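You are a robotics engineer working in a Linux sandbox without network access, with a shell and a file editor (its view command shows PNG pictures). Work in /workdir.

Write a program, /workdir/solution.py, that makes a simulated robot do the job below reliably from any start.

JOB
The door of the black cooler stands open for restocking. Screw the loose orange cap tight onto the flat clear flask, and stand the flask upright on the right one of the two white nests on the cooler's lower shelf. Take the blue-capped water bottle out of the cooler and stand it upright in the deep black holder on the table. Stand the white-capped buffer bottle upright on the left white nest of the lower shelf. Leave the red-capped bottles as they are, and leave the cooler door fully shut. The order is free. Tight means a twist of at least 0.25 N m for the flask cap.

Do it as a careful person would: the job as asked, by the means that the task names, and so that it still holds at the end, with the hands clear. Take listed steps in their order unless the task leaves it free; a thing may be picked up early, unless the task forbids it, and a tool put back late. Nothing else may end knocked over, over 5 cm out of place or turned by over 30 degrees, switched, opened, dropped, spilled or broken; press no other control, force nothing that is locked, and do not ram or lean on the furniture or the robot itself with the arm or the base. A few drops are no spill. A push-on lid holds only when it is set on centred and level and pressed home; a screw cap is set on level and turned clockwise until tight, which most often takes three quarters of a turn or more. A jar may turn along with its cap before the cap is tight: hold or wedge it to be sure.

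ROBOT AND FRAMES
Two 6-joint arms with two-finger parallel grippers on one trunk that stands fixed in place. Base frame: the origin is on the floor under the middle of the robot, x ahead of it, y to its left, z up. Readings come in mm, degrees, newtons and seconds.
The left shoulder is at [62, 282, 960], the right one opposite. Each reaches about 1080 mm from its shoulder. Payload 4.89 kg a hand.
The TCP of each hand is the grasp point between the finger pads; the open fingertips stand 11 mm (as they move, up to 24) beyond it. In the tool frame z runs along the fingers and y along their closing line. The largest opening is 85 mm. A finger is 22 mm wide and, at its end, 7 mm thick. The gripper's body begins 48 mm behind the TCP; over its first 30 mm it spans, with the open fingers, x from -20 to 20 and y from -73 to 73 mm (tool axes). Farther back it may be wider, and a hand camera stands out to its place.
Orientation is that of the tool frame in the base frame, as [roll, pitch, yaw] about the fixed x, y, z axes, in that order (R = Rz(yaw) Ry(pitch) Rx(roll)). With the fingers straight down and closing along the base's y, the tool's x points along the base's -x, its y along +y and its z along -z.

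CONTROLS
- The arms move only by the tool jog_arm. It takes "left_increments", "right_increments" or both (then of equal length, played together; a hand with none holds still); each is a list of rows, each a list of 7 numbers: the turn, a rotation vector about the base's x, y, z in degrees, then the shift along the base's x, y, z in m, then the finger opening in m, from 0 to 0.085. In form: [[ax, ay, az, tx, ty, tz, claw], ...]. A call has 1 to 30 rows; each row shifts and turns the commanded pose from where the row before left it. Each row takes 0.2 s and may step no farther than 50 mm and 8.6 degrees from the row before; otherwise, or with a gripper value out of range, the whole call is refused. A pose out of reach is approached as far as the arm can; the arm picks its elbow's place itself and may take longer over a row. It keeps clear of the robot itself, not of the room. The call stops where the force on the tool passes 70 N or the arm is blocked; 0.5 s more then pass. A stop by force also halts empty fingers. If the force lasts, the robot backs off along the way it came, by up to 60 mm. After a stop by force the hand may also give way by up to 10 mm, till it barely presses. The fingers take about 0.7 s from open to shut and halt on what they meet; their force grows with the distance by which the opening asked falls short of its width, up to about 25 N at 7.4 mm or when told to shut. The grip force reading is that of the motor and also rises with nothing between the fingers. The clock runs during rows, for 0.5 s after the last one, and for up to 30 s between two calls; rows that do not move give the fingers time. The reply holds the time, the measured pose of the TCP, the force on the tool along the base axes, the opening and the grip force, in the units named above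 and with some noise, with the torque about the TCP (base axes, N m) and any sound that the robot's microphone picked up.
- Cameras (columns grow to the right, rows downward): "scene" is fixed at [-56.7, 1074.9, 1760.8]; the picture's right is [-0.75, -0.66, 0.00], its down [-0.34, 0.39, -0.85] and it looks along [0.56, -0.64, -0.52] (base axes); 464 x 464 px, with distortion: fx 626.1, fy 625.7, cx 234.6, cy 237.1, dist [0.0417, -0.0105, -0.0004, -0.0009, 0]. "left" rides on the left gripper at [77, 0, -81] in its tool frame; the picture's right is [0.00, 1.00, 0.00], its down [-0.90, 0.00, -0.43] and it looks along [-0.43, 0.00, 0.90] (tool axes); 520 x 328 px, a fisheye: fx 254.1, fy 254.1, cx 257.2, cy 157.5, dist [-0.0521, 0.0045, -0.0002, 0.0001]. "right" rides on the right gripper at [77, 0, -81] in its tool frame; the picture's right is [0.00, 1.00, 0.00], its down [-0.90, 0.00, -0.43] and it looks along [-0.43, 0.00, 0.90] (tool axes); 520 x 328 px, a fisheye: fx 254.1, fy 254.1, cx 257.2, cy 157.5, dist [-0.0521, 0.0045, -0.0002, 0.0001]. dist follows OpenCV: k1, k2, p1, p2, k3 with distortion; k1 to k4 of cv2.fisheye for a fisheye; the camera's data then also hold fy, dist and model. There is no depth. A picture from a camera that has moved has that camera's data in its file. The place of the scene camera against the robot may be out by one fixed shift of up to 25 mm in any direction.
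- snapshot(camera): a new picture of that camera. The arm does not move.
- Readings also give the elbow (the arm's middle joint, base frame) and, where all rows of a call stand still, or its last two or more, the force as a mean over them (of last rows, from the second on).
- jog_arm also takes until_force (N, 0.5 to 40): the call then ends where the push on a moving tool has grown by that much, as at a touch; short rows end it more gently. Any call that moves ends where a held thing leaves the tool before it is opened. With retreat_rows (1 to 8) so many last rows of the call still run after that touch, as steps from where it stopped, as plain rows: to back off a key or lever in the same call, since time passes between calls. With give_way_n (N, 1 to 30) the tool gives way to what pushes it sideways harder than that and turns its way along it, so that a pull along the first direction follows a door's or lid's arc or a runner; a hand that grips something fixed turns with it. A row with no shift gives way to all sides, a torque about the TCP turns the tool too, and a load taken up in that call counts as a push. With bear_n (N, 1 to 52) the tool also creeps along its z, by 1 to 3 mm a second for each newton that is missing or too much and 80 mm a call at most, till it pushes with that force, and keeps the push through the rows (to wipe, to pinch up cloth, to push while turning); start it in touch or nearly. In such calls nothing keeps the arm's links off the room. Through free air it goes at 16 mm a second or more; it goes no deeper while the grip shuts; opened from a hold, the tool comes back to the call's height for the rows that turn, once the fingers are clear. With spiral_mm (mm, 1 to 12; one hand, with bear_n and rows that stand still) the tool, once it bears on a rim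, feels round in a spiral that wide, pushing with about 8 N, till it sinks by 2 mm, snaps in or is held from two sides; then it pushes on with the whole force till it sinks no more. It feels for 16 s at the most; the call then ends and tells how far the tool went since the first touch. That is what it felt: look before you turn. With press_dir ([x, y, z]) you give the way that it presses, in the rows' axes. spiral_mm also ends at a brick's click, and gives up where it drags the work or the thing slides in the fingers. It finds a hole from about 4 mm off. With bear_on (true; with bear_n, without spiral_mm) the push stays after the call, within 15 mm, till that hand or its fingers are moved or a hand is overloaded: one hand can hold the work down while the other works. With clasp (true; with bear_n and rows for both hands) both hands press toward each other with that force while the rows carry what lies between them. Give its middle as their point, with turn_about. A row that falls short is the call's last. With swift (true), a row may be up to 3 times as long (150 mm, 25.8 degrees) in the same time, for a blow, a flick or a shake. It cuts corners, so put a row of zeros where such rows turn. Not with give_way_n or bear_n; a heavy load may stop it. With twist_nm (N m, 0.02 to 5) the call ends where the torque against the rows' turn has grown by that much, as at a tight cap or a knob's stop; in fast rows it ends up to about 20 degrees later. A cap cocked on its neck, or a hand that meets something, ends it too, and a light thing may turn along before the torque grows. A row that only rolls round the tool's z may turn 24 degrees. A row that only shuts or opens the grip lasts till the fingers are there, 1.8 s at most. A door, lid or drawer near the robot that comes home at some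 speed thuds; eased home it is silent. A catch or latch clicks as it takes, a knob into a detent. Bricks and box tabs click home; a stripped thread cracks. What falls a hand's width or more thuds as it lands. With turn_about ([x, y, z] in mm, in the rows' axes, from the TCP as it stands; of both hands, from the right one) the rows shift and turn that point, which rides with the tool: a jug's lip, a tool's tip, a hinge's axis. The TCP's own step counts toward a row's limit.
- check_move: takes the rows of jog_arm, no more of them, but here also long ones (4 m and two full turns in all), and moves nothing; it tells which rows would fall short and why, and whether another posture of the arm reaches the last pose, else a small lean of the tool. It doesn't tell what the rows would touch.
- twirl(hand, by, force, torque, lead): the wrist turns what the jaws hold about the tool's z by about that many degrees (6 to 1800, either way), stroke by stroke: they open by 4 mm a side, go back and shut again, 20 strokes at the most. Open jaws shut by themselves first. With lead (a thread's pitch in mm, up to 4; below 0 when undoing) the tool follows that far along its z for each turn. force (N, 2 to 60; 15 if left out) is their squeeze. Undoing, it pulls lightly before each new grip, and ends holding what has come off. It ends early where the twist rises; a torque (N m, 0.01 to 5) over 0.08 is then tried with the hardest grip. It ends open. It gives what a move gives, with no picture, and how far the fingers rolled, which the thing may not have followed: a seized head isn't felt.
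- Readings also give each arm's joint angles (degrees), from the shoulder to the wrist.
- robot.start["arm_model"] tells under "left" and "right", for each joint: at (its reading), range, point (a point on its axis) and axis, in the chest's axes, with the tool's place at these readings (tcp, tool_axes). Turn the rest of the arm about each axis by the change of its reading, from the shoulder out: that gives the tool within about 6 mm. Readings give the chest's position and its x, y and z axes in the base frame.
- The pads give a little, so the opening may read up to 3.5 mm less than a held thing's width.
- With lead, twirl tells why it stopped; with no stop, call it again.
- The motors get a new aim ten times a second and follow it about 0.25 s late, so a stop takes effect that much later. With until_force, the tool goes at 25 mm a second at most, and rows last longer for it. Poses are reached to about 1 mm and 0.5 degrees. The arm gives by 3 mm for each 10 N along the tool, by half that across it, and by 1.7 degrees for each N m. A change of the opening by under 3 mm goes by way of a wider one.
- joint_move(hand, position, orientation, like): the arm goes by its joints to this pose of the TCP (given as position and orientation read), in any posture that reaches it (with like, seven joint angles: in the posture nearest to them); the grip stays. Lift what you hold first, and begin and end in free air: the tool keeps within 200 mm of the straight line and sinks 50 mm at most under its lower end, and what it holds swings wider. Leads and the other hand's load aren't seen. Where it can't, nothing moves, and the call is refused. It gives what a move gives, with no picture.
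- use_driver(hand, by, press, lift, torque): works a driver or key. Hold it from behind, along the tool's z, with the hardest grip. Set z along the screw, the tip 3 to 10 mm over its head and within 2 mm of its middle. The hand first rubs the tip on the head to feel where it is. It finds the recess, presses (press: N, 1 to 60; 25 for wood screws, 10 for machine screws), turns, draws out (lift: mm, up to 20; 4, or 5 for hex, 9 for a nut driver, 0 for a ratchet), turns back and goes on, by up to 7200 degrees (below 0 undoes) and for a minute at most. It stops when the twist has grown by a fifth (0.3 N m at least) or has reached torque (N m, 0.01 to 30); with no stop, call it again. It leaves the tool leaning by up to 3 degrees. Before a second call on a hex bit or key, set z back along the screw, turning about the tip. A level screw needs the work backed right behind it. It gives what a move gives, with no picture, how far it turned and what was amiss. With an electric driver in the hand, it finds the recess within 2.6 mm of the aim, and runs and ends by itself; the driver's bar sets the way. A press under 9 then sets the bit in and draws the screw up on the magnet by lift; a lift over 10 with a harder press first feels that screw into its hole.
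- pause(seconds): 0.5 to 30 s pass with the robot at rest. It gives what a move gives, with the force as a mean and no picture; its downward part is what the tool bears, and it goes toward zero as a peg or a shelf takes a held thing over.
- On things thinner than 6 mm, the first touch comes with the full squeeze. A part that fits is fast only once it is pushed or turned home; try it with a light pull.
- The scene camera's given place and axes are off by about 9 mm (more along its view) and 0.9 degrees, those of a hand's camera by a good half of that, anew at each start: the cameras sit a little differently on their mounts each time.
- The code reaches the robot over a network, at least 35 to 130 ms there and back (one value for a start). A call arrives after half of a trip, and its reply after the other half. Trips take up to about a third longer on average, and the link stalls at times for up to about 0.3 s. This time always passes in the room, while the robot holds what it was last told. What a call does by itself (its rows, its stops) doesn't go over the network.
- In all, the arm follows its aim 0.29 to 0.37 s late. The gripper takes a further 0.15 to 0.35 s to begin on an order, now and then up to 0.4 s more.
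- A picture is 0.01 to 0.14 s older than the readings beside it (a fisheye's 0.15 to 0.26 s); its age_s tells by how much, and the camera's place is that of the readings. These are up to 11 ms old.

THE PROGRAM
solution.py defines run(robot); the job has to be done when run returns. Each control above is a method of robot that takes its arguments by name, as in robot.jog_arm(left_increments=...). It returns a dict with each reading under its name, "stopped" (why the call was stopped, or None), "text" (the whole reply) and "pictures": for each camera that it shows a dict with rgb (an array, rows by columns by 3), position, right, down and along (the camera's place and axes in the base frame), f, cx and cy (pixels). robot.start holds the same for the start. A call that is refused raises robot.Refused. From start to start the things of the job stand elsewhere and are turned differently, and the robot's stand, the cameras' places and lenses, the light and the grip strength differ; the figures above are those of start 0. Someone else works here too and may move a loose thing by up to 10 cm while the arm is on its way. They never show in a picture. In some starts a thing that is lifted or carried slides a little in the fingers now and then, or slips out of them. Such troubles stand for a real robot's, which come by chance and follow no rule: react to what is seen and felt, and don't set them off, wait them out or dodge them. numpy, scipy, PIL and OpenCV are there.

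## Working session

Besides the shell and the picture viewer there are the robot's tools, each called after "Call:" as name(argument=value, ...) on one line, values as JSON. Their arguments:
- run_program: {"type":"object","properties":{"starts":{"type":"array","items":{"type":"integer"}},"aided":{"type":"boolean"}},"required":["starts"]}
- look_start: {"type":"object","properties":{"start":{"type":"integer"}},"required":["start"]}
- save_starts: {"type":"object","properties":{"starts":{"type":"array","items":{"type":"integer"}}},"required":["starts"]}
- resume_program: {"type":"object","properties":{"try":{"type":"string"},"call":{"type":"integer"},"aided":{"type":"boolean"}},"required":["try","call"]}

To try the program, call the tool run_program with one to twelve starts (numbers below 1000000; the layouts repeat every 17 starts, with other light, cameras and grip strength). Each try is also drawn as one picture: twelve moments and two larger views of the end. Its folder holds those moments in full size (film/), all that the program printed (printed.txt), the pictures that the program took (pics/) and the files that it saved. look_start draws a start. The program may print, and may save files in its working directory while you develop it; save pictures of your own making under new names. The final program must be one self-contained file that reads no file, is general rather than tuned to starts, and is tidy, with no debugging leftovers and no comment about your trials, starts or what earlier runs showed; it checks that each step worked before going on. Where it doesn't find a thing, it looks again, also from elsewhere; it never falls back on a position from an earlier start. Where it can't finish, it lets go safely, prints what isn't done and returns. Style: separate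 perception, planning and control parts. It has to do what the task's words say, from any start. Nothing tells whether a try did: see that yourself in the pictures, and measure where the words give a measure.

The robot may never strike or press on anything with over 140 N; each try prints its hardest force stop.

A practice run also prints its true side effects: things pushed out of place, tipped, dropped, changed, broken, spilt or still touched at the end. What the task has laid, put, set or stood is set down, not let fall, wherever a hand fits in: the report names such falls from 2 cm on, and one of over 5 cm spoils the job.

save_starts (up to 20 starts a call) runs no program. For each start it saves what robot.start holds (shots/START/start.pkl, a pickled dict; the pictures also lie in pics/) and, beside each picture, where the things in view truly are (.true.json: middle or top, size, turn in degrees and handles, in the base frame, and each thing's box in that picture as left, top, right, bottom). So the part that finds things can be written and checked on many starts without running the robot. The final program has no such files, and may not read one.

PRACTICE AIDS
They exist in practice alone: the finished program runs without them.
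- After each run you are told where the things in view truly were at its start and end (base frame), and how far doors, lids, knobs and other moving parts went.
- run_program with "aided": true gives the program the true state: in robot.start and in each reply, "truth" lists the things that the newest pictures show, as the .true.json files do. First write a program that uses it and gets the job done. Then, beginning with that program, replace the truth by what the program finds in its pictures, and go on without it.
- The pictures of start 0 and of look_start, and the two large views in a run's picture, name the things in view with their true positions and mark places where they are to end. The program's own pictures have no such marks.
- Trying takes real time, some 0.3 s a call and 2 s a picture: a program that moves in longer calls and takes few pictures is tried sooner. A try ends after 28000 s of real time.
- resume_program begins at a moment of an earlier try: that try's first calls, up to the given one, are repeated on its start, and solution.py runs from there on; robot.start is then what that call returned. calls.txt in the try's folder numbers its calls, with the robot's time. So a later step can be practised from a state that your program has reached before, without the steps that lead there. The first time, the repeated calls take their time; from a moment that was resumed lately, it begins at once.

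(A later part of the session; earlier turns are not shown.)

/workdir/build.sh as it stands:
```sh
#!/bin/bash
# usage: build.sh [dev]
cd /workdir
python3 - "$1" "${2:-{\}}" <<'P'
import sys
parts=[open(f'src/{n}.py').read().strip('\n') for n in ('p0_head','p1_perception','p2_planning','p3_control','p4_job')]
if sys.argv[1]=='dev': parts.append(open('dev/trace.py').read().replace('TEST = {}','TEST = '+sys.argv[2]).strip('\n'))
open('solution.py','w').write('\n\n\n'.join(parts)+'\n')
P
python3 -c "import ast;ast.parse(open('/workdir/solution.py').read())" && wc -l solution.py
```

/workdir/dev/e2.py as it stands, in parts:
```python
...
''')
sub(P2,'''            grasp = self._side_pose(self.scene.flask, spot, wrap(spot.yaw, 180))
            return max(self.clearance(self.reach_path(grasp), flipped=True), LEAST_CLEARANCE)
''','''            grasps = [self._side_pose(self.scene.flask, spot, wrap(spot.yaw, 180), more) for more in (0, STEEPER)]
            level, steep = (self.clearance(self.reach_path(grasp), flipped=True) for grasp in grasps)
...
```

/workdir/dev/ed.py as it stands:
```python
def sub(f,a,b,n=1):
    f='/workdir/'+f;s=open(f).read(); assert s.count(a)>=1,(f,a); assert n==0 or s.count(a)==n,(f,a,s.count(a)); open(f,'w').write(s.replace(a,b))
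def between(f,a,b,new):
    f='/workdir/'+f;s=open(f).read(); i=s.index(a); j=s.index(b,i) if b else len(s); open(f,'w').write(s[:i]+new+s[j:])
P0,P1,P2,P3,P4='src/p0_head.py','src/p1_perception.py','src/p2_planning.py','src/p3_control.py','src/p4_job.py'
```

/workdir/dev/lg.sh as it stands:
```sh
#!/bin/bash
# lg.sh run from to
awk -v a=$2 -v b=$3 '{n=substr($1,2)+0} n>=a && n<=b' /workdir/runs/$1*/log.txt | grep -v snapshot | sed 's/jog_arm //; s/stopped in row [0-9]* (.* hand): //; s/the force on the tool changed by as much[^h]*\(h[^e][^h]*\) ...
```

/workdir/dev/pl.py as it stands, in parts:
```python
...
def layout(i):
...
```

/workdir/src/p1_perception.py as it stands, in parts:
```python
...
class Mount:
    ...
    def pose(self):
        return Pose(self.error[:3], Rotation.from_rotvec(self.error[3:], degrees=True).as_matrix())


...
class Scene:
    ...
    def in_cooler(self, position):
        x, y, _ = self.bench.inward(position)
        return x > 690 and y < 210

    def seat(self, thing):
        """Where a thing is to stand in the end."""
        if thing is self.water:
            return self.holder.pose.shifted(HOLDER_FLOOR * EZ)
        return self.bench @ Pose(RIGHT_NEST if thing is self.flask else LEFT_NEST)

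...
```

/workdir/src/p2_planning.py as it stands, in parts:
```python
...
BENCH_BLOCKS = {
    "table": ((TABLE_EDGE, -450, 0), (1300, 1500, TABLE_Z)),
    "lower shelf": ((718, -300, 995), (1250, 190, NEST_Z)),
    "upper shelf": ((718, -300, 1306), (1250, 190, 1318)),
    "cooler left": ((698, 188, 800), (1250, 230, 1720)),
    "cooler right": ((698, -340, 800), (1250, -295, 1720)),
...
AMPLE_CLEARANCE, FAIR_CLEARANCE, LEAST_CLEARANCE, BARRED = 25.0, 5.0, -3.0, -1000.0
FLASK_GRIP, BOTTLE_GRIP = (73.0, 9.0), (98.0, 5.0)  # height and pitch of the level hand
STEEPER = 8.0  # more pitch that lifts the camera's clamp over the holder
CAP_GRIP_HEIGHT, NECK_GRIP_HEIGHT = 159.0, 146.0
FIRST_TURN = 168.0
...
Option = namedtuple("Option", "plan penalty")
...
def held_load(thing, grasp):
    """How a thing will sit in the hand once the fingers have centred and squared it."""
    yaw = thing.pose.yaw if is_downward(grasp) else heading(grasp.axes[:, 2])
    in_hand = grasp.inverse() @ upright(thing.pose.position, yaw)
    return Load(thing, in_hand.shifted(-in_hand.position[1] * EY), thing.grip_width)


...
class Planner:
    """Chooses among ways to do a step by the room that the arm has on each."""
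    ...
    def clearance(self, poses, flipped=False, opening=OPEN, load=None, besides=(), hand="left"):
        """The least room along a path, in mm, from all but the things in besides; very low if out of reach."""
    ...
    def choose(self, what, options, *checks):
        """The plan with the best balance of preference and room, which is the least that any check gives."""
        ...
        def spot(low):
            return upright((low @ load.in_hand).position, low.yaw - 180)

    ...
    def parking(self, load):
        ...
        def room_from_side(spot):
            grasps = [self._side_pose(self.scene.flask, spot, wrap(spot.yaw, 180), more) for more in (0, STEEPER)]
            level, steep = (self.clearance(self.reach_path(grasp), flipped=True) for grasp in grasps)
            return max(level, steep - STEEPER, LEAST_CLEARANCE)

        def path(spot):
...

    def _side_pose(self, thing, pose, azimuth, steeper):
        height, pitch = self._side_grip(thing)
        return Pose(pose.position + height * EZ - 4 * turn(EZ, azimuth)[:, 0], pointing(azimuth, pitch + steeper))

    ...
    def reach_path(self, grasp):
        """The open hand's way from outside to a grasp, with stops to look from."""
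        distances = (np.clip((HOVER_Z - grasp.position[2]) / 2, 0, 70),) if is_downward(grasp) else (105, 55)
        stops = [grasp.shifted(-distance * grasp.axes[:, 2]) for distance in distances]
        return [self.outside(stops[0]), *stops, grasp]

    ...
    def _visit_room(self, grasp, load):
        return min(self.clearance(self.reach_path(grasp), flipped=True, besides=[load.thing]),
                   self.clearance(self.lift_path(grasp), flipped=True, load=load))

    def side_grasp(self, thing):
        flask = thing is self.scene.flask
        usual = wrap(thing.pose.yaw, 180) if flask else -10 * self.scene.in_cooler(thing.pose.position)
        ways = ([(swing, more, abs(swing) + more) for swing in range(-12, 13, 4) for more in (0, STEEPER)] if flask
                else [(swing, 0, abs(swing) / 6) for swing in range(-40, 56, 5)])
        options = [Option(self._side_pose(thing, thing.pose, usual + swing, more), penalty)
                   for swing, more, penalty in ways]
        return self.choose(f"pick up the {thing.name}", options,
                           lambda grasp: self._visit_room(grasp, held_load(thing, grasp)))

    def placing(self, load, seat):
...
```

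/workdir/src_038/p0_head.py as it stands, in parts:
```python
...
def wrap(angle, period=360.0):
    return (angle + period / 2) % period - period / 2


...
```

```bash
cd /workdir/dev; ./lg.sh 041_start63 118 133; ./lg.sh 041_start59 128 142; cat > t31.py <<'E'
import sys
sys.argv=sys.argv[:1]
exec(open('pl.py').read().split("if __name__")[0])
def who(pl,f):
    sc=pl.scene;out={}
    full=Planner._blocks
    names=list(BENCH_BLOCKS)+['r1','r2','r3','d1','d2']
    def call(i):
        Planner._blocks=lambda s,b,w:full(s,b,w)[i:i+1]
        try: return f()
        finally: Planner._blocks=full
    r=[call(i) for i in range(24)]
    i=int(np.argmin(r));return round(r[i]),(names[i] if i<len(names) else i-len(names))
if __name__=='__main__':
  sc=layout(8);pl=Planner(sc);sc.cap.pose=None;sc.flask.pose=None
  for more in (0,4,6,8):
    out=[]
    for az in (-18,-15,-12,-9,-6,0):
        s=sc.seat(sc.flask);g=pl._side_pose(sc.flask,s,az,more);sc.flask.pose=s;load=held_load(sc.flask,g);sc.flask.pose=None
        out.append(who(pl,lambda:pl._visit_room(g,load)))
    print(more,out)
E
python3 t31.py
```

```text
[118 266s]    find flask True q 0.96 guesses 1 err [1.  0.  0.  0.4]
[119 269s] _take {'until_force': 8} l [817.6, 440.0, 873.2] w 85.0 F [-0.6, 1.1, 0.7] T [0.0, -0.01, -0.02] 
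[120 271s] _take l [817.5, 439.9, 873.4] w 38.8 F [-0.6, 0.3, 0.4] T [0.0, 0.0, 0.02] 
[121 273s] _lift l [818.4, 439.9, 934.0] w 38.8 F [-0.5, 0.8, -0.3] T [-0.02, 0.0, 0.01] 
[122 273s]     in_hand flask change [0. 0. 0.] tilt 0.0 err [ 0.9 -0.2 -0.4] true tilt 0 yaw err 0.1
[123 276s] _lift l [815.1, 440.0, 1164.1] w 38.4 F [-0.4, -0.2, -1.2] T [-0.02, 0.01, 0.0] 
[123 276s] SLID _lift orange cap [ 76.   0. -19.] -> [ 68.   0. -20.] tilt 0 -> 1 z 1235.0
[123 276s] SLID _lift flask [ 6. -0.  2.] -> [-1.  0.  3.] tilt 0 -> 1 z 1162.0
[124 281s] _travel l [619.6, -96.2, 1117.8] w 38.4 F [-0.8, 0.8, -0.5] T [0.0, 0.0, -0.03] 
[124 281s] SLID _travel orange cap [ 68.   0. -20.] -> [69.  0. -9.] tilt 1 -> 3 z 1187.0
[125 281s]     in_hand flask change [-9.8 -0.  -1.9] tilt 2.6 err [ 5.6 -1.6  0.1] true tilt 3 yaw err 0.2
[125 281s]    find water bottle True q 0.99 guesses 1 err [-0.8 -0.7  0.  -0. ]
[126 284s] _travel l [619.4, -97.5, 1126.4] w 38.4 F [0.5, -0.5, -0.6] T [-0.03, 0.01, -0.03] 
[127 284s]     in_hand flask change [0. 0. 0.] tilt 4.2 err [ 5.5 -0.9  0.9] true tilt 1 yaw err 0.2
[127 284s]    find water bottle True q 0.99 guesses 1 err [-0.7 -0.7  0.  -0. ]
[128 292s] _lower {'until_force': 6} l [789.0, -132.1, 1127.0] w 38.4 F [0.2, 0.4, -0.4] T [0.01, 0.0, -0.01] 
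[129 292s]     in_hand flask change [0. 0. 0.] tilt 4.0 err [ 6.  -1.6  0.5] true tilt 2 yaw err -0.0
[130 296s] _feel_for_seat {'until_force': 3} l [790.1, -133.2, 1097.5] w 38.4 F [-0.9, 0.2, 1.2] T [0.02, -0.03, 0.0] TOUCH he 
[131 298s] _release l [790.2, -133.3, 1097.2] w 85.4 F [-0.9, 0.4, 0.5] T [-0.01, 0.0, 0.0] 
[132 300s] _release l [689.0, -111.4, 1113.1] w 85.4 F [0.4, -0.5, 0.4] T [0.02, 0.02, 0.01] 
[133 300s]    find flask True q 0.75 guesses 1 err [ 1.1 -1.1 -0.  -0. ]
[128 280s] _take l [796.8, 0.2, 1113.3] w 72.9 F [0.2, -1.4, -0.3] T [-0.01, 0.0, -0.01] 
[129 281s] _lift l [796.9, 0.1, 1143.6] w 72.9 F [-0.2, 0.2, -3.5] T [0.01, 0.0, -0.01] 
[130 281s]     in_hand water bottle change [0. 0. 0.] tilt 0.1 err [ 2.2  0.  -0.7] true tilt 0 yaw err 84.8
[131 284s] _lift l [618.2, 17.9, 1142.8] w 72.9 F [0.4, -0.7, -3.2] T [0.01, 0.03, -0.03] 
[132 286s] _travel l [500.9, 174.9, 1167.1] w 72.9 F [0.2, -0.2, -4.3] T [-0.02, 0.02, -0.01] 
[133 289s] _sight_holder l [500.4, 175.2, 950.4] w 72.9 F [-0.5, -0.9, -4.3] T [0.0, 0.03, -0.04] 
[134 289s]     in_hand water bottle change [0. 0. 0.] tilt 0.2 err [ 1.7 -0.3  0.1] true tilt 0 yaw err 85.0
[134 289s]    find black holder True q 0.69 guesses 1 err [6.4 3.2 0.  0.1]
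[134 289s] BADFIND black holder [6.4 3.2 0.  0.1] 0.69
[135 293s] _travel l [691.2, 388.6, 1161.9] w 72.9 F [-0.3, 1.4, -4.3] T [0.02, 0.0, 0.03] 
[136 294s] _travel l [691.0, 388.4, 1165.0] w 72.9 F [0.9, 0.2, -5.4] T [0.02, 0.0, -0.04] 
[137 294s]     in_hand water bottle change [0. 0. 0.] tilt 0.2 err [ 2.3 -0.2 -0.3] true tilt 0 yaw err 85.0
[138 303s] _lower {'until_force': 6} l [692.3, 388.5, 966.3] w 72.9 F [0.1, -0.6, -5.2] T [-0.02, 0.02, 0.0] 
[139 303s]     in_hand water bottle change [0. 0. 0.] tilt 0.2 err [2.6 1.  0. ] true tilt 0 yaw err 85.1
[139 303s]    find buffer bottle True q 0.92 guesses 1 err [ 0.8 -0.6  0.  -0. ]
[140 305s] _feel_for_seat l [691.8, 389.2, 964.9] w 72.9 F [0.0, 0.4, -5.7] T [0.02, -0.02, 0.02] 
[141 310s] _feel_for_seat {'until_force': 3} l [691.1, 388.8, 904.3] w 72.9 F [-0.8, -0.7, -4.2] T [0.02, -0.02, 0.02] TOUCH he 
[142 311s] _release l [691.1, 388.8, 904.3] w 85.2 F [0.0, 0.2, -0.5] T [-0.01, -0.04, -0.02] 
0 [(19, 'upper shelf'), (20, 'upper shelf'), (21, 'upper shelf'), (17, 'd1'), (-4, 'd1'), (-47, 'd1')]
4 [(3, 'upper shelf'), (4, 'upper shelf'), (5, 'upper shelf'), (6, 'upper shelf'), (-6, 'd1'), (-1000, 'table')]
6 [(-5, 'upper shelf'), (-3, 'upper shelf'), (-3, 'upper shelf'), (-2, 'upper shelf'), (-7, 'd1'), (-1000, 'table')]
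8 [(-12, 'upper shelf'), (-11, 'upper shelf'), (-10, 'upper shelf'), (-10, 'upper shelf'), (-1000, 'table'), (-1000, 'table')]
```

```bash
cd /workdir/dev; cat > e3.py <<'E'
from ed import *
sub(P2,'''STEEPER = 8.0  # more pitch that lifts the camera's clamp over the holder
''','')
sub(P2,'''    def _side_pose(self, thing, pose, azimuth, steeper):''','''    def _side_pose(self, thing, pose, azimuth, steeper=0):''')
sub(P2,'''            grasps = [self._side_pose(self.scene.flask, spot, wrap(spot.yaw, 180), more) for more in (0, STEEPER)]
            level, steep = (self.clearance(self.reach_path(grasp), flipped=True) for grasp in grasps)
            return max(level, steep - STEEPER, LEAST_CLEARANCE)
''','''            grasp = self._side_pose(self.scene.flask, spot, wrap(spot.yaw, 180))
            return max(self.clearance(self.reach_path(grasp), flipped=True) + FAIR_CLEARANCE, LEAST_CLEARANCE)
''')
between(P2,"    def side_grasp(self, thing):","        return self.choose(f\"pick up the {thing.name}\"",'''    def side_grasp(self, thing):
        """A level grasp; the flask is taken by its flats, a little steeper if the holder is in the way."""
        if thing is self.scene.flask:
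            options = [Option(self._side_pose(thing, thing.pose, wrap(thing.pose.yaw, 180) + swing, steeper),
                              abs(swing) + 2.5 * steeper) for swing in range(-12, 13, 4) for steeper in (0, 4)]
        else:
            usual = -10 * self.scene.in_cooler(thing.pose.position)
            options = [Option(self._side_pose(thing, thing.pose, usual + swing), abs(swing) / 6)
                       for swing in range(-40, 56, 5)]
''')
E
python3 e3.py; export OMP_NUM_THREADS=1; (python3 pl.py 0 1 2 3 4 5 6 7 8 > /tmp/a.txt & python3 pl.py 9 10 11 12 13 14 15 16 > /tmp/b.txt; wait); cat /tmp/a.txt /tmp/b.txt | sed 's/ so / /g; s/| wat.*look.* \([0-9]*s\)/ \1/; s/\] .*park/] park/' | cut -c1-420; (timeout 560 python3 t22.py 1 45 > /tmp/m1.txt & timeout 560 python3 t22.py 2 45 > /tmp/m2.txt; wait) ; grep -c LOW /tmp/m[12].txt; grep -h "FAIL\|done" /tmp/m[12].txt
```

```text
0 [0. 0.] park [820. 440.] y-15 h79 | fla a-15 p9 c15 r52 > a-12 c21 r21 d0  3s
1 [0. 0.] park [820. 440.] y0 h25 | fla a0 p9 c11 r77 > a-12 c21 r40 d0  4s
2 [0. 0.] park [820. 440.] y-15 h-75 | fla a-15 p9 c18 r52 > a-12 c21 r21 d0  4s
3 [ 0. 50.] park [860. 390.] y15 h17 | fla a15 p9 c23 r44 > a-12 c26 r41 d0  3s
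4 [50. 50.] park [820. 440.] y0 h-66 | fla a0 p9 c18 r77 > a-12 c27 r42 d0  5s
5 [0. 0.] park [740. 540.] y15 h46 | fla a15 p9 c15 r77 > a-12 c21 r40 d0  4s
6 [ 0. 50.] park [820. 440.] y-15 h74 | fla a-15 p9 c18 r62 > a-9 c13 r19 d0  3s
7 [-50.  50.] park [860. 490.] y-0 h43 | fla a-0 p9 c21 r71 > a-12 c23 r39 d0  6s
8 [0. 0.] park [820. 440.] y-15 h66 | fla a-15 p9 c-1 r52 > a-12 c21 r21 d0  7s
9 [50.  0.] park [820. 490.] y0 h27 | fla a4 p9 c13 r77 > a-12 c24 r41 d0  4s
10 [0. 0.] park [820. 490.] y0 h-22 | fla a0 p9 c25 r77 > a-12 c21 r34 d0  3s
11 [0. 0.] park [860. 340.] y0 h-54 | fla a0 p9 c21 r38 > a-9 c13 r18 d0  4s
12 [0. 0.] park [820. 440.] y0 h33 | fla a-4 p9 c7 r77 > a-12 c21 r40 d0  12s
13 [0. 0.] park [860. 340.] y0 h4 | fla a4 p9 c24 r25 > a-12 c21 r27 d0  3s
14 [0. 0.] park [860. 490.] y-0 h46 | fla a-0 p9 c20 r56 > a-12 c21 r33 d0  3s
15 [0. 0.] park [820. 490.] y0 h-62 | fla a0 p9 c19 r77 > a-12 c21 r34 d0  4s
16 [0. 0.] park [780. 340.] y15 h23 | fla a15 p9 c14 r26 > a-12 c21 r21 d0  6s
/tmp/m1.txt:20
/tmp/m2.txt:19
done
done
```

```bash
cd /workdir; ./build.sh dev 'dict(corrupt=0.6,force_reloc=1)'
```

```text
2019 solution.py
```

Call:
run_program(starts=[1,7,14,8,11], aided=true)

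```text
start 1: the program ran to its end; ended at 422 s after 134 calls; force stops 11, the hardest at 96 N; side effects: water bottle tipped; water bottle was dropped, not set down; picture: runs/042_start1/film.png
truly, at the start (base frame, mm): culture flask middle [874.0, 411.0, 878.0], turned -88.0 degrees; lower right cooler nest top [800.0, -135.0, 1015.0], turned -90.0 degrees; sterile water bottle middle [800.0, 0.0, 1103.0], turned -90.0 degrees; deep plate holder seat top [690.0, 346.0, 806.0], turned -90.0 degrees; buffer bottle middle [662.0, 561.0, 888.0], turned 44.0 degrees; lower left cooler nest top [800.0, 0.0, 1015.0], turned -90.0 degrees; cooler door middle [408.0, -206.0, 1289.0], turned to 65.0 degrees (shut 0.0, open 120.0)
truly, at the end (base frame, mm): culture flask middle [819.0, 440.0, 878.0], turned 179.0 degrees; lower right cooler nest top [800.0, -135.0, 1015.0], turned -90.0 degrees; sterile water bottle middle [632.0, 167.0, 837.0], turned -23.0 degrees; deep plate holder seat top [689.0, 353.0, 806.0], turned -92.0 degrees; buffer bottle middle [662.0, 561.0, 888.0], turned 44.0 degrees; lower left cooler nest top [800.0, 0.0, 1015.0], turned -90.0 degrees; cooler door middle [408.0, -206.0, 1289.0], turned to 65.0 degrees (shut 0.0, open 120.0); flask cap middle [819.0, 440.0, 951.0], turned -8.0 degrees; deep plate holder middle [689.0, 353.0, 821.0], turned -92.0 degrees; bottle cap middle [662.0, 561.0, 969.0], turned 44.0 degrees; bottle cap middle [601.0, 92.0, 837.0], turned -23.0 degrees
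truly, parts that move: cooler door turns from 0 (shut) to 120 (open) degrees: 65 at the start, 65 to 65 on the way, 65 at the end
row 4 (left hand): the force on the tool passed its limit at 74 N (the readings are from after the 
Mishap: the left arm was stopped (stopped in row 4 (left hand): the force on the tool passed its limit at 74 N (the readings are from after the stop); the commanded pose is now the measured one).
[125] in_hand None water bottle
[126] STOP _travel stopped in row 4 (left hand): the force on the tool passed its limit at 79 N (the readings are from after the 
Mishap: the left arm was stopped (stopped in row 4 (left hand): the force on the tool passed its limit at 79 N (the readings are from after the stop); the commanded pose is now the measured one).
[127] in_hand None water bottle
[128] STOP _travel stopped in row 4 (left hand): the force on the tool passed its limit at 96 N (the readings are from after the 
Mishap: the left arm was stopped (stopped in row 4 (left hand): the force on the tool passed its limit at 96 N (the readings are from after the stop); the commanded pose is now the measured one).
[129] SLID _look_at_load water bottle [-15.   1. -11.] -> [-19.  11. -17.] tilt 0 -> 1 z 1145.0
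[129] in_hand None water bottle
[130] STOP _travel stopped in row 4 (left hand): the force on the tool passed its limit at 80 N (the readings are from after the 
[130] SLID _travel water bottle [-19.  11. -17.] -> [-15.   0. -11.] tilt 1 -> 1 z 1146.0
Mishap: the left arm was stopped (stopped in row 4 (left hand): the force on the tool passed its limit at 80 N (the readings are from after the stop); the commanded pose is now the measured one).
[131] in_hand None water bottle
[132] STOP _travel stopped in row 4 (left hand): the force on the tool passed its limit at 81 N (the readings are from after the 
[132] THUD _travel
[132] MOVED _travel water bottle [ 683.  264. 1146.] -> [634. 173. 839.] yaw -24.0 tilt 90 hand [ 696.  262. 1162.]
[132] MOVED _travel black holder [690. 346. 806.] -> [689. 353. 806.] yaw -92.0 tilt 0 hand [ 696.  262. 1162.]
Mishap: the water bottle slipped in the fingers.
[133] MOVED _look_at_load water bottle [634. 173. 839.] -> [632. 167. 837.] yaw -23.0 tilt 90 hand [ 696.  262. 1162.]
[133] in_hand None water bottle
[134] STOP _travel stopped in row 3 (left hand): the force on the tool passed its limit at 93 N (the readings are from after the 
Stopped: the water bottle slipped in the fingers. Not done: the flask on the right nest, the water bottle in the holder, the buffer bottle on the left nest, the cooler door shut.
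calls 134 t 422.3 cpu 148

start 7: the program ran to its end; ended at 609 s after 281 calls; force stops 0; side effects: none; picture: runs/042_start7/film.png
truly, at the start (base frame, mm): culture flask middle [789.0, 469.0, 878.0], turned 74.0 degrees; lower right cooler nest top [750.0, -85.0, 1015.0], turned -90.0 degrees; sterile water bottle middle [750.0, 50.0, 1103.0], turned -90.0 degrees; deep plate holder seat top [640.0, 433.0, 806.0], turned -90.0 degrees; buffer bottle middle [748.0, 719.0, 888.0], turned -101.0 degrees; lower left cooler nest top [750.0, 50.0, 1015.0], turned -90.0 degrees; cooler door middle [358.0, -156.0, 1289.0], turned to 65.0 degrees (shut 0.0, open 120.0)
truly, at the end (base frame, mm): culture flask middle [751.0, -85.0, 1093.0], turned -12.0 degrees; lower right cooler nest top [750.0, -85.0, 1015.0], turned -90.0 degrees; sterile water bottle middle [638.0, 432.0, 894.0], turned -98.0 degrees; deep plate holder seat top [640.0, 433.0, 806.0], turned -90.0 degrees; buffer bottle middle [751.0, 50.0, 1103.0], turned -153.0 degrees; lower left cooler nest top [750.0, 50.0, 1015.0], turned -90.0 degrees; cooler door middle [629.0, 0.0, 1289.0], turned to -0.0 degrees (shut 0.0, open 120.0); bottle cap middle [638.0, 432.0, 975.0], turned -98.0 degrees; bottle cap middle [751.0, 50.0, 1184.0], turned -153.0 degrees; deep plate holder middle [640.0, 433.0, 821.0], turned -90.0 degrees; bottle cap middle [850.0, 195.0, 1170.0], turned -86.0 degrees; medium bottle middle [850.0, 195.0, 1409.0], turned -95.0 degrees; flask cap middle [751.0, -85.0, 1166.0], turned -22.0 degrees
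truly, parts that move: cooler door turns from 0 (shut) to 120 (open) degrees: 65 at the start, -0 to 65 on the way, -0 at the end
[46] CORRUPT flask [14.4 49.1  0. ]
[114] RELOC flask [708.9 569.7 800. ]
[136] CORRUPT buffer bottle [ 53.2 -57.3   0. ]
[162] CORRUPT water bottle [ 33.  -57.4   0. ]
Mishap: there is no clear way to pick up the water bottle.
[172] CORRUPT black holder [-39.7  41.9   0. ]
Mishap: the water bottle could not be set down.
[240] CORRUPT buffer bottle [-37.5 -18.7   0. ]
The job is done.
calls 281 t 609.2 cpu 35

start 14: the program ran to its end; ended at 512 s after 229 calls; force stops 0; side effects: none; picture: runs/042_start14/film.png
truly, at the start (base frame, mm): culture flask middle [885.0, 344.0, 878.0], turned 71.0 degrees; lower right cooler nest top [800.0, -135.0, 1015.0], turned -90.0 degrees; sterile water bottle middle [784.0, -1.0, 1103.0], turned 83.0 degrees; deep plate holder seat top [690.0, 385.0, 806.0], turned -90.0 degrees; buffer bottle middle [720.0, 621.0, 888.0], turned -11.0 degrees; lower left cooler nest top [800.0, 0.0, 1015.0], turned -90.0 degrees; cooler door middle [408.0, -206.0, 1289.0], turned to 65.0 degrees (shut 0.0, open 120.0)
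truly, at the end (base frame, mm): culture flask middle [800.0, -135.0, 1093.0], turned -11.0 degrees; lower right cooler nest top [800.0, -135.0, 1015.0], turned -90.0 degrees; sterile water bottle middle [690.0, 383.0, 894.0], turned 92.0 degrees; deep plate holder seat top [690.0, 385.0, 806.0], turned -90.0 degrees; buffer bottle middle [800.0, -1.0, 1103.0], turned -22.0 degrees; lower left cooler nest top [800.0, 0.0, 1015.0], turned -90.0 degrees; cooler door middle [679.0, -50.0, 1289.0], turned to -0.0 degrees (shut 0.0, open 120.0); bottle cap middle [690.0, 383.0, 975.0], turned 92.0 degrees; bottle cap middle [800.0, -1.0, 1184.0], turned -22.0 degrees; deep plate holder middle [690.0, 385.0, 821.0], turned -90.0 degrees; bottle cap middle [900.0, 145.0, 1170.0], turned -86.0 degrees; medium bottle middle [900.0, 145.0, 1409.0], turned -95.0 degrees
truly, parts that move: cooler door turns from 0 (shut) to 120 (open) degrees: 65 at the start, 0 to 65 on the way, -0 at the end
[13] CORRUPT flask [-37.7  91.3   0. ]
[33] CORRUPT orange cap [ 20.5 -44.8   0. ]
[54] CORRUPT flask [-67.6  55.8   0. ]
[118] RELOC flask [758.7 519.1 800. ]
[139] CORRUPT flask [30.7 18.3  0. ]
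[162] CORRUPT water bottle [ 51.6 -25.4   0. ]
The job is done.
calls 229 t 512.0 cpu 26

start 8: the program ran to its end; ended at 719 s after 317 calls; force stops 0; side effects: none; picture: runs/042_start8/film.png
truly, at the start (base frame, mm): culture flask middle [819.0, 355.0, 878.0], turned 36.0 degrees; lower right cooler nest top [800.0, -135.0, 1015.0], turned -90.0 degrees; sterile water bottle middle [800.0, 0.0, 1103.0], turned -90.0 degrees; deep plate holder seat top [690.0, 386.0, 806.0], turned -90.0 degrees; buffer bottle middle [775.0, 564.0, 888.0], turned 17.0 degrees; lower left cooler nest top [800.0, 0.0, 1015.0], turned -90.0 degrees; cooler door middle [408.0, -206.0, 1289.0], turned to 65.0 degrees (shut 0.0, open 120.0)
truly, at the end (base frame, mm): culture flask middle [799.0, -135.0, 1093.0], turned -12.0 degrees; lower right cooler nest top [800.0, -135.0, 1015.0], turned -90.0 degrees; sterile water bottle middle [689.0, 386.0, 894.0], turned -72.0 degrees; deep plate holder seat top [690.0, 386.0, 806.0], turned -90.0 degrees; buffer bottle middle [801.0, 0.0, 1103.0], turned 1.0 degrees; lower left cooler nest top [800.0, 0.0, 1015.0], turned -90.0 degrees; cooler door middle [679.0, -50.0, 1289.0], turned to -0.0 degrees (shut 0.0, open 120.0); bottle cap middle [689.0, 386.0, 975.0], turned -72.0 degrees; bottle cap middle [801.0, 0.0, 1184.0], turned 1.0 degrees; deep plate holder middle [690.0, 386.0, 821.0], turned -90.0 degrees; bottle cap middle [900.0, 145.0, 1170.0], turned -86.0 degrees; medium bottle middle [900.0, 145.0, 1409.0], turned -95.0 degrees
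truly, parts that move: cooler door turns from 0 (shut) to 120 (open) degrees: 65 at the start, 0 to 65 on the way, -0 at the end
[14] CORRUPT orange cap [-23.3 -90.1   0. ]
[35] CORRUPT flask [50.  12.1  0. ]
[104] RELOC buffer bottle [679.5 599.7 800. ]
[150] CORRUPT black holder [-44.8  50.2   0. ]
Mishap: the water bottle could not be set down.
[199] CORRUPT water bottle [ -7.3 -39.5   0. ]
Mishap: the water bottle could not be set down.
[275] CORRUPT buffer bottle [49.9  1.4  0. ]
[282] BADFIND water bottle [-6.5  7.3  0.   0. ] 0.91
The job is done.
calls 317 t 718.9 cpu 68

start 11: the program ran to its end; ended at 631 s after 283 calls; force stops 0; side effects: none; picture: runs/042_start11/film.png
truly, at the start (base frame, mm): culture flask middle [818.0, 361.0, 878.0], turned -9.0 degrees; lower right cooler nest top [800.0, -135.0, 1015.0], turned -90.0 degrees; sterile water bottle middle [777.0, -11.0, 1103.0], turned -90.0 degrees; deep plate holder seat top [690.0, 448.0, 806.0], turned -90.0 degrees; buffer bottle middle [777.0, 617.0, 888.0], turned -92.0 degrees; lower left cooler nest top [800.0, 0.0, 1015.0], turned -90.0 degrees; cooler door middle [408.0, -206.0, 1289.0], turned to 65.0 degrees (shut 0.0, open 120.0)
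truly, at the end (base frame, mm): culture flask middle [799.0, -134.0, 1093.0], turned 172.0 degrees; lower right cooler nest top [800.0, -135.0, 1015.0], turned -90.0 degrees; sterile water bottle middle [690.0, 445.0, 894.0], turned -48.0 degrees; deep plate holder seat top [690.0, 448.0, 806.0], turned -90.0 degrees; buffer bottle middle [797.0, 0.0, 1103.0], turned -119.0 degrees; lower left cooler nest top [800.0, 0.0, 1015.0], turned -90.0 degrees; cooler door middle [679.0, -50.0, 1289.0], turned to -0.0 degrees (shut 0.0, open 120.0); bottle cap middle [690.0, 445.0, 975.0], turned -48.0 degrees; bottle cap middle [797.0, 0.0, 1184.0], turned -119.0 degrees; deep plate holder middle [690.0, 448.0, 821.0], turned -90.0 degrees; bottle cap middle [900.0, 145.0, 1170.0], turned -86.0 degrees; medium bottle middle [900.0, 145.0, 1409.0], turned -95.0 degrees
truly, parts that move: cooler door turns from 0 (shut) to 120 (open) degrees: 65 at the start, 0 to 65 on the way, -0 at the end
[15] CORRUPT orange cap [-7.4 90.   0. ]
[88]     in_hand flask change [-0. -0. -3.] tilt 0.0 err [-1.4  1.6  3.3] true tilt 1 yaw err 0.3
[103] RELOC buffer bottle [678.3 560.  800. ]
[103] CORRUPT black holder [59.1 -2.5  0. ]
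[128] CORRUPT water bottle [ 24.1 -27.    0. ]
Mishap: the water bottle could not be set down.
[237] CORRUPT buffer bottle [-39.2 -11.8   0. ]
The job is done.
calls 283 t 631.4 cpu 75
```

```bash
cd /workdir; head -12 runs/042_start1/printed.txt | cut -c1-200; dev/lg.sh "042_start1/" 94 118 2>/dev/null || true; awk '{n=substr($1,2)+0} n>=94 && n<=118' runs/042_start1/log.txt | grep -v snapshot | sed 's/jog_arm //' | cut -c1-200
```

```text
[13] CORRUPT buffer bottle [ -1.7 -73.5   0. ]
[100] RELOC water bottle [840.5 320.9 800. ]
[100] CORRUPT water bottle [-40.3 -30.3   0. ]
[114] STOP _travel stopped in row 8 (left hand): the force on the tool passed its limit at 79 N (the readings are from after the 
Mishap: the left arm was stopped (stopped in row 8 (left hand): the force on the tool passed its limit at 79 N (the readings are from after the stop); the commanded pose is now the measured one).
[116] STOP _travel stopped in row 8 (left hand): the force on the tool passed its limit at 70 N (the readings are from after the 
[116] SLID _travel water bottle [-10.  -0.   3.] -> [-15.   1. -10.] tilt 0 -> 0 z 1139.0
Mishap: the left arm was stopped (stopped in row 8 (left hand): the force on the tool passed its limit at 70 N (the readings are from after the stop); the commanded pose is now the measured one).
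[117] in_hand None water bottle
[118] STOP _travel stopped in row 6 (left hand): the force on the tool passed its limit at 70 N (the readings are from after the 
Mishap: the left arm was stopped (stopped in row 6 (left hand): the force on the tool passed its limit at 70 N (the readings are from after the stop); the commanded pose is now the measured one).
[119] in_hand None water bottle
[94 240s] _release {} l [820.1, 441.0, 992.1] w 85.1 F [0.2, -0.8, 0.7] T [-0.01, -0.03, 0.02] q6 25.1 
[95 240s]    find flask True q 0.93 guesses 1 err [0.7 1.6 0.  0.1]
[96 241s] _release {} l [819.7, 440.7, 1030.1] w 85.1 F [0.1, -0.5, 0.3] T [-0.01, -0.01, 0.0] q6 25.1 
[97 246s] restock {} l [400.1, 399.4, 1250.2] w 85.1 F [-0.1, -0.4, 0.0] T [-0.01, 0.01, 0.01] q6 -19.9 
[98 248s] joint_move restock {'hand': 'left'} l [369.2, 190.5, 1233.2] w 85.1 F [-1.2, 0.0, -0.9] T [0.0, -0.04, -0.03] q6 0.2 
[99 250s] joint_move restock {'hand': 'left'} l [476.1, 252.8, 1328.9] w 85.1 F [0.5, 0.4, -0.5] T [0.01, -0.01, -0.03] q6 0.2 
[100 252s] joint_move restock {'hand': 'left'} l [480.4, 330.6, 1199.3] w 85.1 F [-0.5, -1.2, 0.1] T [0.01, -0.02, 0.0] q6 -6.0 
[100 252s] RELOC water bottle [840.5 320.9 800. ]
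[100 252s] CORRUPT water bottle [-40.3 -30.3   0. ]
[101 275s] _travel {} l [616.0, -5.1, 1122.3] w 85.1 F [0.1, -0.2, -0.1] T [-0.01, -0.03, 0.01] q6 2.4 
[102 275s]    find water bottle False q 0.27 guesses 1 err None
[102 275s]    find water bottle True q 0.96 guesses 64 err [ 2.7  1.2  0.  -0. ]
[103 277s] _travel {} l [615.0, 18.0, 1123.1] w 85.1 F [-0.8, -0.6, -0.8] T [-0.02, 0.0, 0.02] q6 2.9 
[104 277s]    find water bottle True q 0.95 guesses 1 err [ 3.4  0.9  0.  -0. ]
[105 278s] _take {} l [694.7, 10.7, 1122.7] w 85.1 F [0.5, -0.1, 0.6] T [0.0, -0.01, 0.01] q6 2.3 
[106 278s]    find water bottle True q 0.91 guesses 1 err [ 1.7  0.7  0.  -0. ]
[107 280s] _take {} l [744.1, 6.4, 1116.4] w 85.1 F [0.2, 0.1, -0.3] T [-0.01, -0.01, 0.0] q6 2.3 
[108 280s]    find water bottle True q 0.83 guesses 1 err [ 1.3  0.3  0.  -0. ]
[109 283s] _take {'until_force': 8} l [797.8, 0.6, 1113.1] w 85.1 F [-0.2, -0.4, 0.9] T [-0.01, -0.01, -0.02] q6 2.1 
[110 285s] _take {} l [798.5, 0.9, 1113.3] w 72.8 F [0.1, -0.1, 2.8] T [0.05, 0.04, -0.01] q6 1.8 
[111 287s] _lift {} l [797.4, 1.4, 1142.8] w 72.8 F [-0.6, 0.1, -4.2] T [-0.01, 0.03, -0.01] q6 2.0 
[112 287s]     in_hand water bottle change [0. 0. 0.] tilt 0.1 err [0.3 0.3 0.5] true tilt 0 yaw err 83.8
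[113 290s] _lift {} l [617.1, 17.2, 1143.9] w 72.8 F [0.0, -0.6, -4.5] T [0.05, -0.02, -0.01] q6 2.8 
[114 293s] _travel {} l [713.2, 145.0, 1152.4] w 72.8 F [-0.9, -6.6, -0.6] T [0.19, 0.02, 0.11] q6 1.6 stopped in row 8 (left hand): the force on the tool passed its limit at 79 N (the readings
[114 293s] STOP _travel stopped in row 8 (left hand): the force on the tool passed its limit at 79 N (the readings are from after the 
[115 293s]     in_hand water bottle change [0. 0. 0.] tilt 0.3 err [1.  0.1 0.1] true tilt 0 yaw err 84.3
[116 304s] _travel {} l [680.5, 201.3, 1152.6] w 70.8 F [-4.7, 1.0, -4.9] T [0.0, -0.16, 0.08] q6 0.8 stopped in row 8 (left hand): the force on the tool passed its limit at 70 N (the readings
[116 304s] STOP _travel stopped in row 8 (left hand): the force on the tool passed its limit at 70 N (the readings are from after the 
[116 304s] SLID _travel water bottle [-10.  -0.   3.] -> [-15.   1. -10.] tilt 0 -> 0 z 1139.0
[117 304s] in_hand None water bottle
[118 318s] _travel {} l [680.7, 237.2, 1157.3] w 70.8 F [-4.8, 1.3, -4.6] T [-0.03, -0.12, 0.0] q6 0.7 stopped in row 6 (left hand): the force on the tool passed its limit at 70 N (the readings
[118 318s] STOP _travel stopped in row 6 (left hand): the force on the tool passed its limit at 70 N (the readings are from after the 
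```

View /workdir/runs/042_start1/film.png

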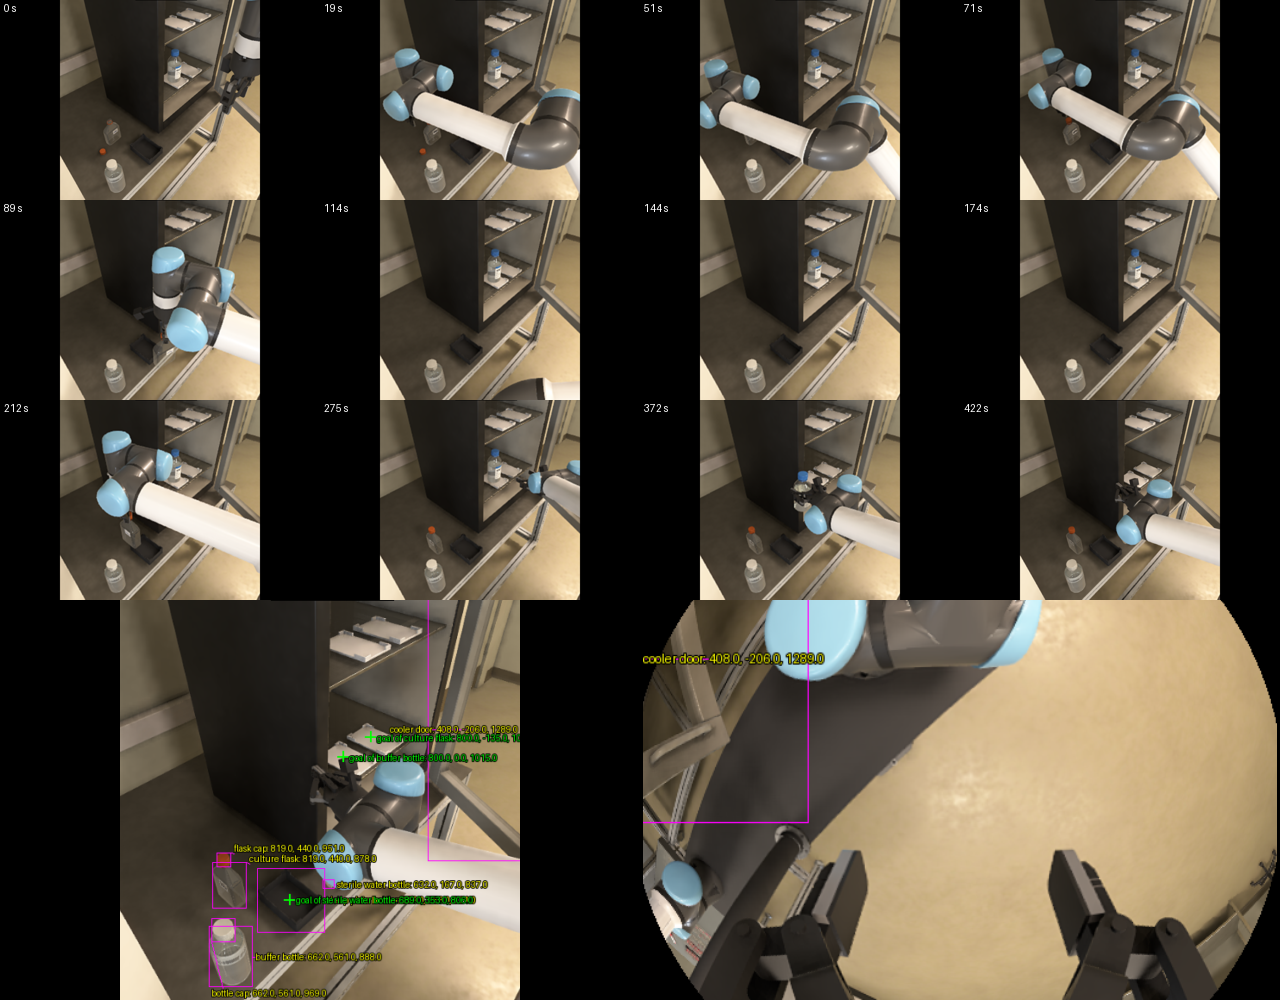

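```bash
cd /workdir; dev/lg.sh 042_start7 180 204 | cut -c1-150; echo; dev/lg.sh 042_start8 160 172 | cut -c1-150; echo;  dev/lg.sh 042_start8 212 226 | cut -c1-150; echo; dev/lg.sh 042_start11 140 152 | cut -c1-150
```

```text
[180 380s] _take l [746.5, 50.3, 1113.0] w 73.0 F [-1.0, 0.8, 0.7] T [-0.03, 0.02, 0.06] 
[181 382s] _lift l [746.8, 50.2, 1142.6] w 73.0 F [0.0, -0.2, -4.7] T [-0.01, 0.01, -0.02] 
[182 382s]     in_hand water bottle change [0. 0. 0.] tilt 0.0 err [ 0.7 -0.4 -0.4] true tilt 0 yaw err 85.1
[183 384s] _lift l [565.8, 66.3, 1143.4] w 73.0 F [0.0, 0.2, -4.9] T [-0.02, -0.01, -0.02] 
[184 387s] _travel l [449.7, 236.6, 1164.6] w 73.0 F [-0.4, -0.1, -4.4] T [0.01, 0.04, -0.03] 
[185 389s] _sight_holder l [448.4, 235.2, 950.2] w 73.0 F [-0.4, 0.0, -4.9] T [-0.01, 0.01, 0.0] 
[186 389s]     in_hand water bottle change [0. 0. 0.] tilt 0.4 err [0.4 0.  0.2] true tilt 0 yaw err 84.8
[186 389s]    find black holder False q 0.06 guesses 1 err None
[186 389s]    find black holder False q 0.28 guesses 64 err None
[187 396s] _travel l [596.7, 472.5, 1166.2] w 73.0 F [0.2, 0.0, -5.3] T [-0.01, -0.01, -0.03] 
[188 396s]     in_hand water bottle change [0. 0. 0.] tilt 0.4 err [0.2 0.2 0.2] true tilt 0 yaw err 85.0
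[189 406s] _lower {'until_force': 6} l [597.6, 472.7, 961.7] w 73.0 F [-0.2, 0.3, -4.2] T [-0.01, 0.05, -0.03] 
[190 407s] _lower {'until_force': 6} l [595.8, 473.1, 964.6] w 73.0 F [-0.6, 0.3, -4.5] T [0.01, 0.06, -0.01] 
[191 407s]     in_hand water bottle change [0. 0. 0.] tilt 0.1 err [ 0.4 -0.1  0.6] true tilt 0 yaw err 85.1
[191 407s]    find buffer bottle True q 0.85 guesses 1 err [ 0.   0.8  0.  -0. ]
[192 410s] _feel_for_seat {'until_force': 3} l [595.8, 473.1, 939.9] w 73.0 F [0.4, 0.2, -3.7] T [-0.02, 0.01, 0.0] TOUCH he 
[193 411s] _feel_for_seat l [597.2, 469.6, 964.9] w 73.0 F [0.4, 0.1, -4.6] T [-0.01, 0.02, 0.03] 
[194 414s] _feel_for_seat {'until_force': 3} l [598.3, 470.4, 940.2] w 73.0 F [0.6, -0.3, -4.0] T [0.05, 0.01, -0.01] TOUCH he 
[195 415s] _feel_for_seat l [594.0, 476.3, 963.9] w 73.0 F [-0.6, 0.6, -4.2] T [0.01, -0.02, 0.01] 
[196 418s] _feel_for_seat {'until_force': 3} l [594.1, 475.9, 939.9] w 73.0 F [-0.1, -0.9, -3.8] T [-0.01, -0.01, -0.01] TOUCH he 
[197 420s] _lower l [595.5, 473.7, 1163.7] w 73.0 F [0.2, 0.4, -4.4] T [0.0, -0.02, 0.01] 
[198 420s]     in_hand water bottle change [0. 0. 0.] tilt 0.1 err [0.  0.5 0.7] true tilt 0 yaw err 85.0
[199 425s] _travel l [707.9, 608.8, 1166.3] w 73.0 F [0.6, -1.2, -5.4] T [-0.01, 0.0, 0.02] 
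[200 426s] _travel l [704.0, 610.4, 1165.6] w 73.0 F [-0.8, -0.4, -4.7] T [0.02, 0.02, 0.01] 
[201 433s] clear_hand {'until_force': 3} l [702.3, 610.7, 1074.3] w 73.0 F [-0.5, 0.4, -4.7] T [-0.02, 0.01, 0.01] 
[202 440s] clear_hand {'until_force': 3} l [702.8, 610.3, 984.5] w 73.0 F [-0.6, 0.3, -4.2] T [-0.03, -0.01, 0.02] 
[203 447s] clear_hand {'until_force': 3} l [702.4, 610.9, 898.3] w 73.0 F [-0.3, 0.3, -2.4] T [0.02, 0.03, -0.02] TOUCH he 
[204 448s] _release l [702.4, 610.9, 898.3] w 85.6 F [1.1, -1.0, 0.6] T [0.0, -0.01, 0.01] 

[160 361s]     in_hand water bottle change [0. 0. 0.] tilt 0.1 err [-0.3  0.3 -0.3] true tilt 0 yaw err 86.1
[161 363s] _lift l [614.2, 12.6, 1142.3] w 73.5 F [0.0, 0.4, -4.9] T [-0.02, 0.03, -0.01] 
[162 366s] _travel l [455.5, 228.9, 1165.7] w 73.5 F [0.1, 0.5, -4.5] T [0.01, 0.02, -0.03] 
[163 368s] _sight_holder l [455.7, 226.1, 947.4] w 73.5 F [-0.1, -0.2, -4.6] T [0.0, 0.04, -0.02] 
[164 368s]     in_hand water bottle change [0. 0. 0.] tilt 0.1 err [-0.5  0.4  0.3] true tilt 0 yaw err 86.0
[164 368s]    find black holder False q 0.02 guesses 1 err None
[164 368s]    find black holder False q 0.35 guesses 64 err None
[165 374s] _travel l [495.8, 195.3, 1167.9] w 73.5 F [-0.1, 0.4, -4.8] T [-0.02, 0.03, -0.01] 
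[166 375s] _travel l [495.5, 196.1, 1165.0] w 73.5 F [0.2, -0.2, -4.5] T [-0.01, 0.0, -0.04] 
[167 378s] _sight_holder l [494.9, 196.5, 949.8] w 73.5 F [0.0, -0.5, -4.4] T [0.01, 0.01, -0.01] 
[168 378s]     in_hand water bottle change [0. 0. 0.] tilt 0.2 err [-1.2  0.4 -0.3] true tilt 0 yaw err 85.9
[168 378s]    find black holder False q 0.04 guesses 1 err None
[168 378s]    find black holder False q 0.01 guesses 64 err None
[169 383s] _travel l [454.0, 196.9, 1164.5] w 73.5 F [-0.6, 0.4, -4.6] T [-0.01, 0.03, 0.0] 
[170 386s] _sight_holder l [455.6, 195.8, 949.4] w 73.5 F [0.6, -0.8, -4.5] T [0.0, 0.0, 0.0] 
[171 386s]     in_hand water bottle change [0. 0. 0.] tilt 0.2 err [-0.5 -0.2  0.3] true tilt 0 yaw err 86.1
[171 386s]    find black holder False q 0.04 guesses 1 err None
[171 386s]    find black holder False q 0.33 guesses 64 err None
[172 392s] _travel l [640.0, 436.0, 1164.7] w 73.5 F [0.2, 0.6, -4.8] T [0.0, 0.06, 0.04] 

[212 480s] _lift l [797.3, 357.3, 1164.5] w 72.8 F [0.1, 0.2, -4.0] T [0.05, -0.02, -0.01] 
[213 484s] _travel l [456.9, 226.0, 1165.1] w 72.8 F [0.1, 0.6, -3.5] T [0.02, 0.03, 0.0] 
[214 486s] _sight_holder l [455.3, 225.8, 949.7] w 72.8 F [-0.2, -0.4, -4.2] T [-0.01, 0.01, 0.0] 
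[215 486s]     in_hand water bottle change [0. 0. 0.] tilt 0.4 err [ 1.2 -0.1  0.3] true tilt 0 yaw err 84.8
[215 486s]    find black holder False q 0.04 guesses 1 err None
[215 486s]    find black holder False q 0.38 guesses 64 err None
[216 492s] _travel l [495.2, 197.2, 1166.2] w 72.8 F [-0.2, 0.0, -4.8] T [-0.03, 0.01, -0.01] 
[217 494s] _sight_holder l [495.8, 195.6, 947.9] w 72.8 F [-0.1, 0.6, -4.3] T [-0.02, 0.03, -0.04] 
[218 494s]     in_hand water bottle change [0. 0. 0.] tilt 0.3 err [ 1.9 -0.6  0.5] true tilt 0 yaw err 84.1
[218 494s]    find black holder False q 0.04 guesses 1 err None
[218 494s]    find black holder False q 0.01 guesses 64 err None
[219 499s] _travel l [455.1, 196.4, 1166.7] w 72.8 F [0.2, -0.7, -5.0] T [0.01, 0.03, 0.0] 
[220 502s] _sight_holder l [455.3, 197.3, 949.6] w 72.8 F [0.5, -0.5, -4.8] T [0.01, 0.02, 0.01] 
[221 502s]     in_hand water bottle change [0. 0. 0.] tilt 0.1 err [1.4 0.  0.2] true tilt 0 yaw err 83.9
[221 502s]    find black holder False q 0.06 guesses 1 err None
[221 502s]    find black holder False q 0.37 guesses 64 err None
[222 508s] _travel l [640.6, 437.0, 1167.8] w 72.8 F [0.0, 0.1, -3.8] T [0.02, -0.02, -0.01] 
[223 508s]     in_hand water bottle change [0. 0. 0.] tilt 0.4 err [ 1.6 -0.2  0.4] true tilt 0 yaw err 83.9
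[224 517s] _lower {'until_force': 6} l [641.4, 436.2, 962.9] w 72.8 F [-0.2, -0.1, -4.9] T [0.01, 0.0, 0.02] 
[225 517s]     in_hand water bottle change [0. 0. 0.] tilt 0.2 err [ 1.3 -0.9  0.5] true tilt 0 yaw err 83.9
[226 520s] _feel_for_seat {'until_force': 3} l [641.2, 436.6, 940.9] w 72.8 F [0.5, 0.0, -4.7] T [-0.05, 0.02, 0.0] TOUCH he 

[140 334s] _lift l [858.3, 338.0, 1167.8] w 38.9 F [0.1, -0.4, -1.3] T [0.0, 0.04, -0.01] 
[141 335s] _lift l [858.0, 340.3, 1164.1] w 38.9 F [-0.8, -0.5, -1.0] T [0.03, 0.02, 0.0] 
[142 340s] _travel l [613.9, -115.7, 1117.7] w 38.9 F [-0.1, -0.9, -0.4] T [-0.03, -0.03, -0.02] 
[143 340s]     in_hand flask change [0. 0. 0.] tilt 0.2 err [ 0.  -0.3 -0.4] true tilt 0 yaw err -1.1
[143 340s]    find water bottle False q 0.23 guesses 1 err None
[143 340s]    find water bottle True q 0.92 guesses 25 err [-0.9 -1.5  0.  -0. ]
[144 343s] _travel l [617.5, -104.6, 1119.4] w 38.9 F [-0.6, 0.1, 0.1] T [0.01, -0.03, -0.02] 
[145 343s]     in_hand flask change [0. 0. 0.] tilt 0.2 err [ 0.6 -0.4 -0.7] true tilt 0 yaw err -0.8
[145 343s]    find water bottle True q 0.95 guesses 1 err [-0.7 -1.5  0.  -0. ]
[146 351s] _lower {'until_force': 6} l [795.5, -135.2, 1117.8] w 38.9 F [-0.3, 0.5, -0.9] T [0.02, -0.02, -0.01] 
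[147 351s]     in_hand flask change [0. 0. 0.] tilt 0.3 err [ 0.6  0.  -0.3] true tilt 0 yaw err -0.6
[148 354s] _feel_for_seat {'until_force': 3} l [795.6, -133.3, 1089.0] w 38.9 F [-0.1, -0.3, 0.7] T [0.03, -0.01, 0.03] TOUCH he 
[149 356s] _release l [795.6, -133.2, 1088.9] w 85.0 F [-0.1, 0.1, -1.0] T [0.02, -0.02, -0.01] 
[150 358s] _release l [692.5, -115.9, 1105.4] w 85.0 F [0.3, 0.1, -0.3] T [-0.02, 0.01, -0.03] 
[151 358s]    find flask True q 0.72 guesses 1 err [ 0.6 -1.2  0.  -0.3]
[152 360s] _release l [614.0, -103.9, 1105.3] w 85.0 F [-0.4, 0.2, -0.4] T [-0.03, 0.01, 0.02] 
```

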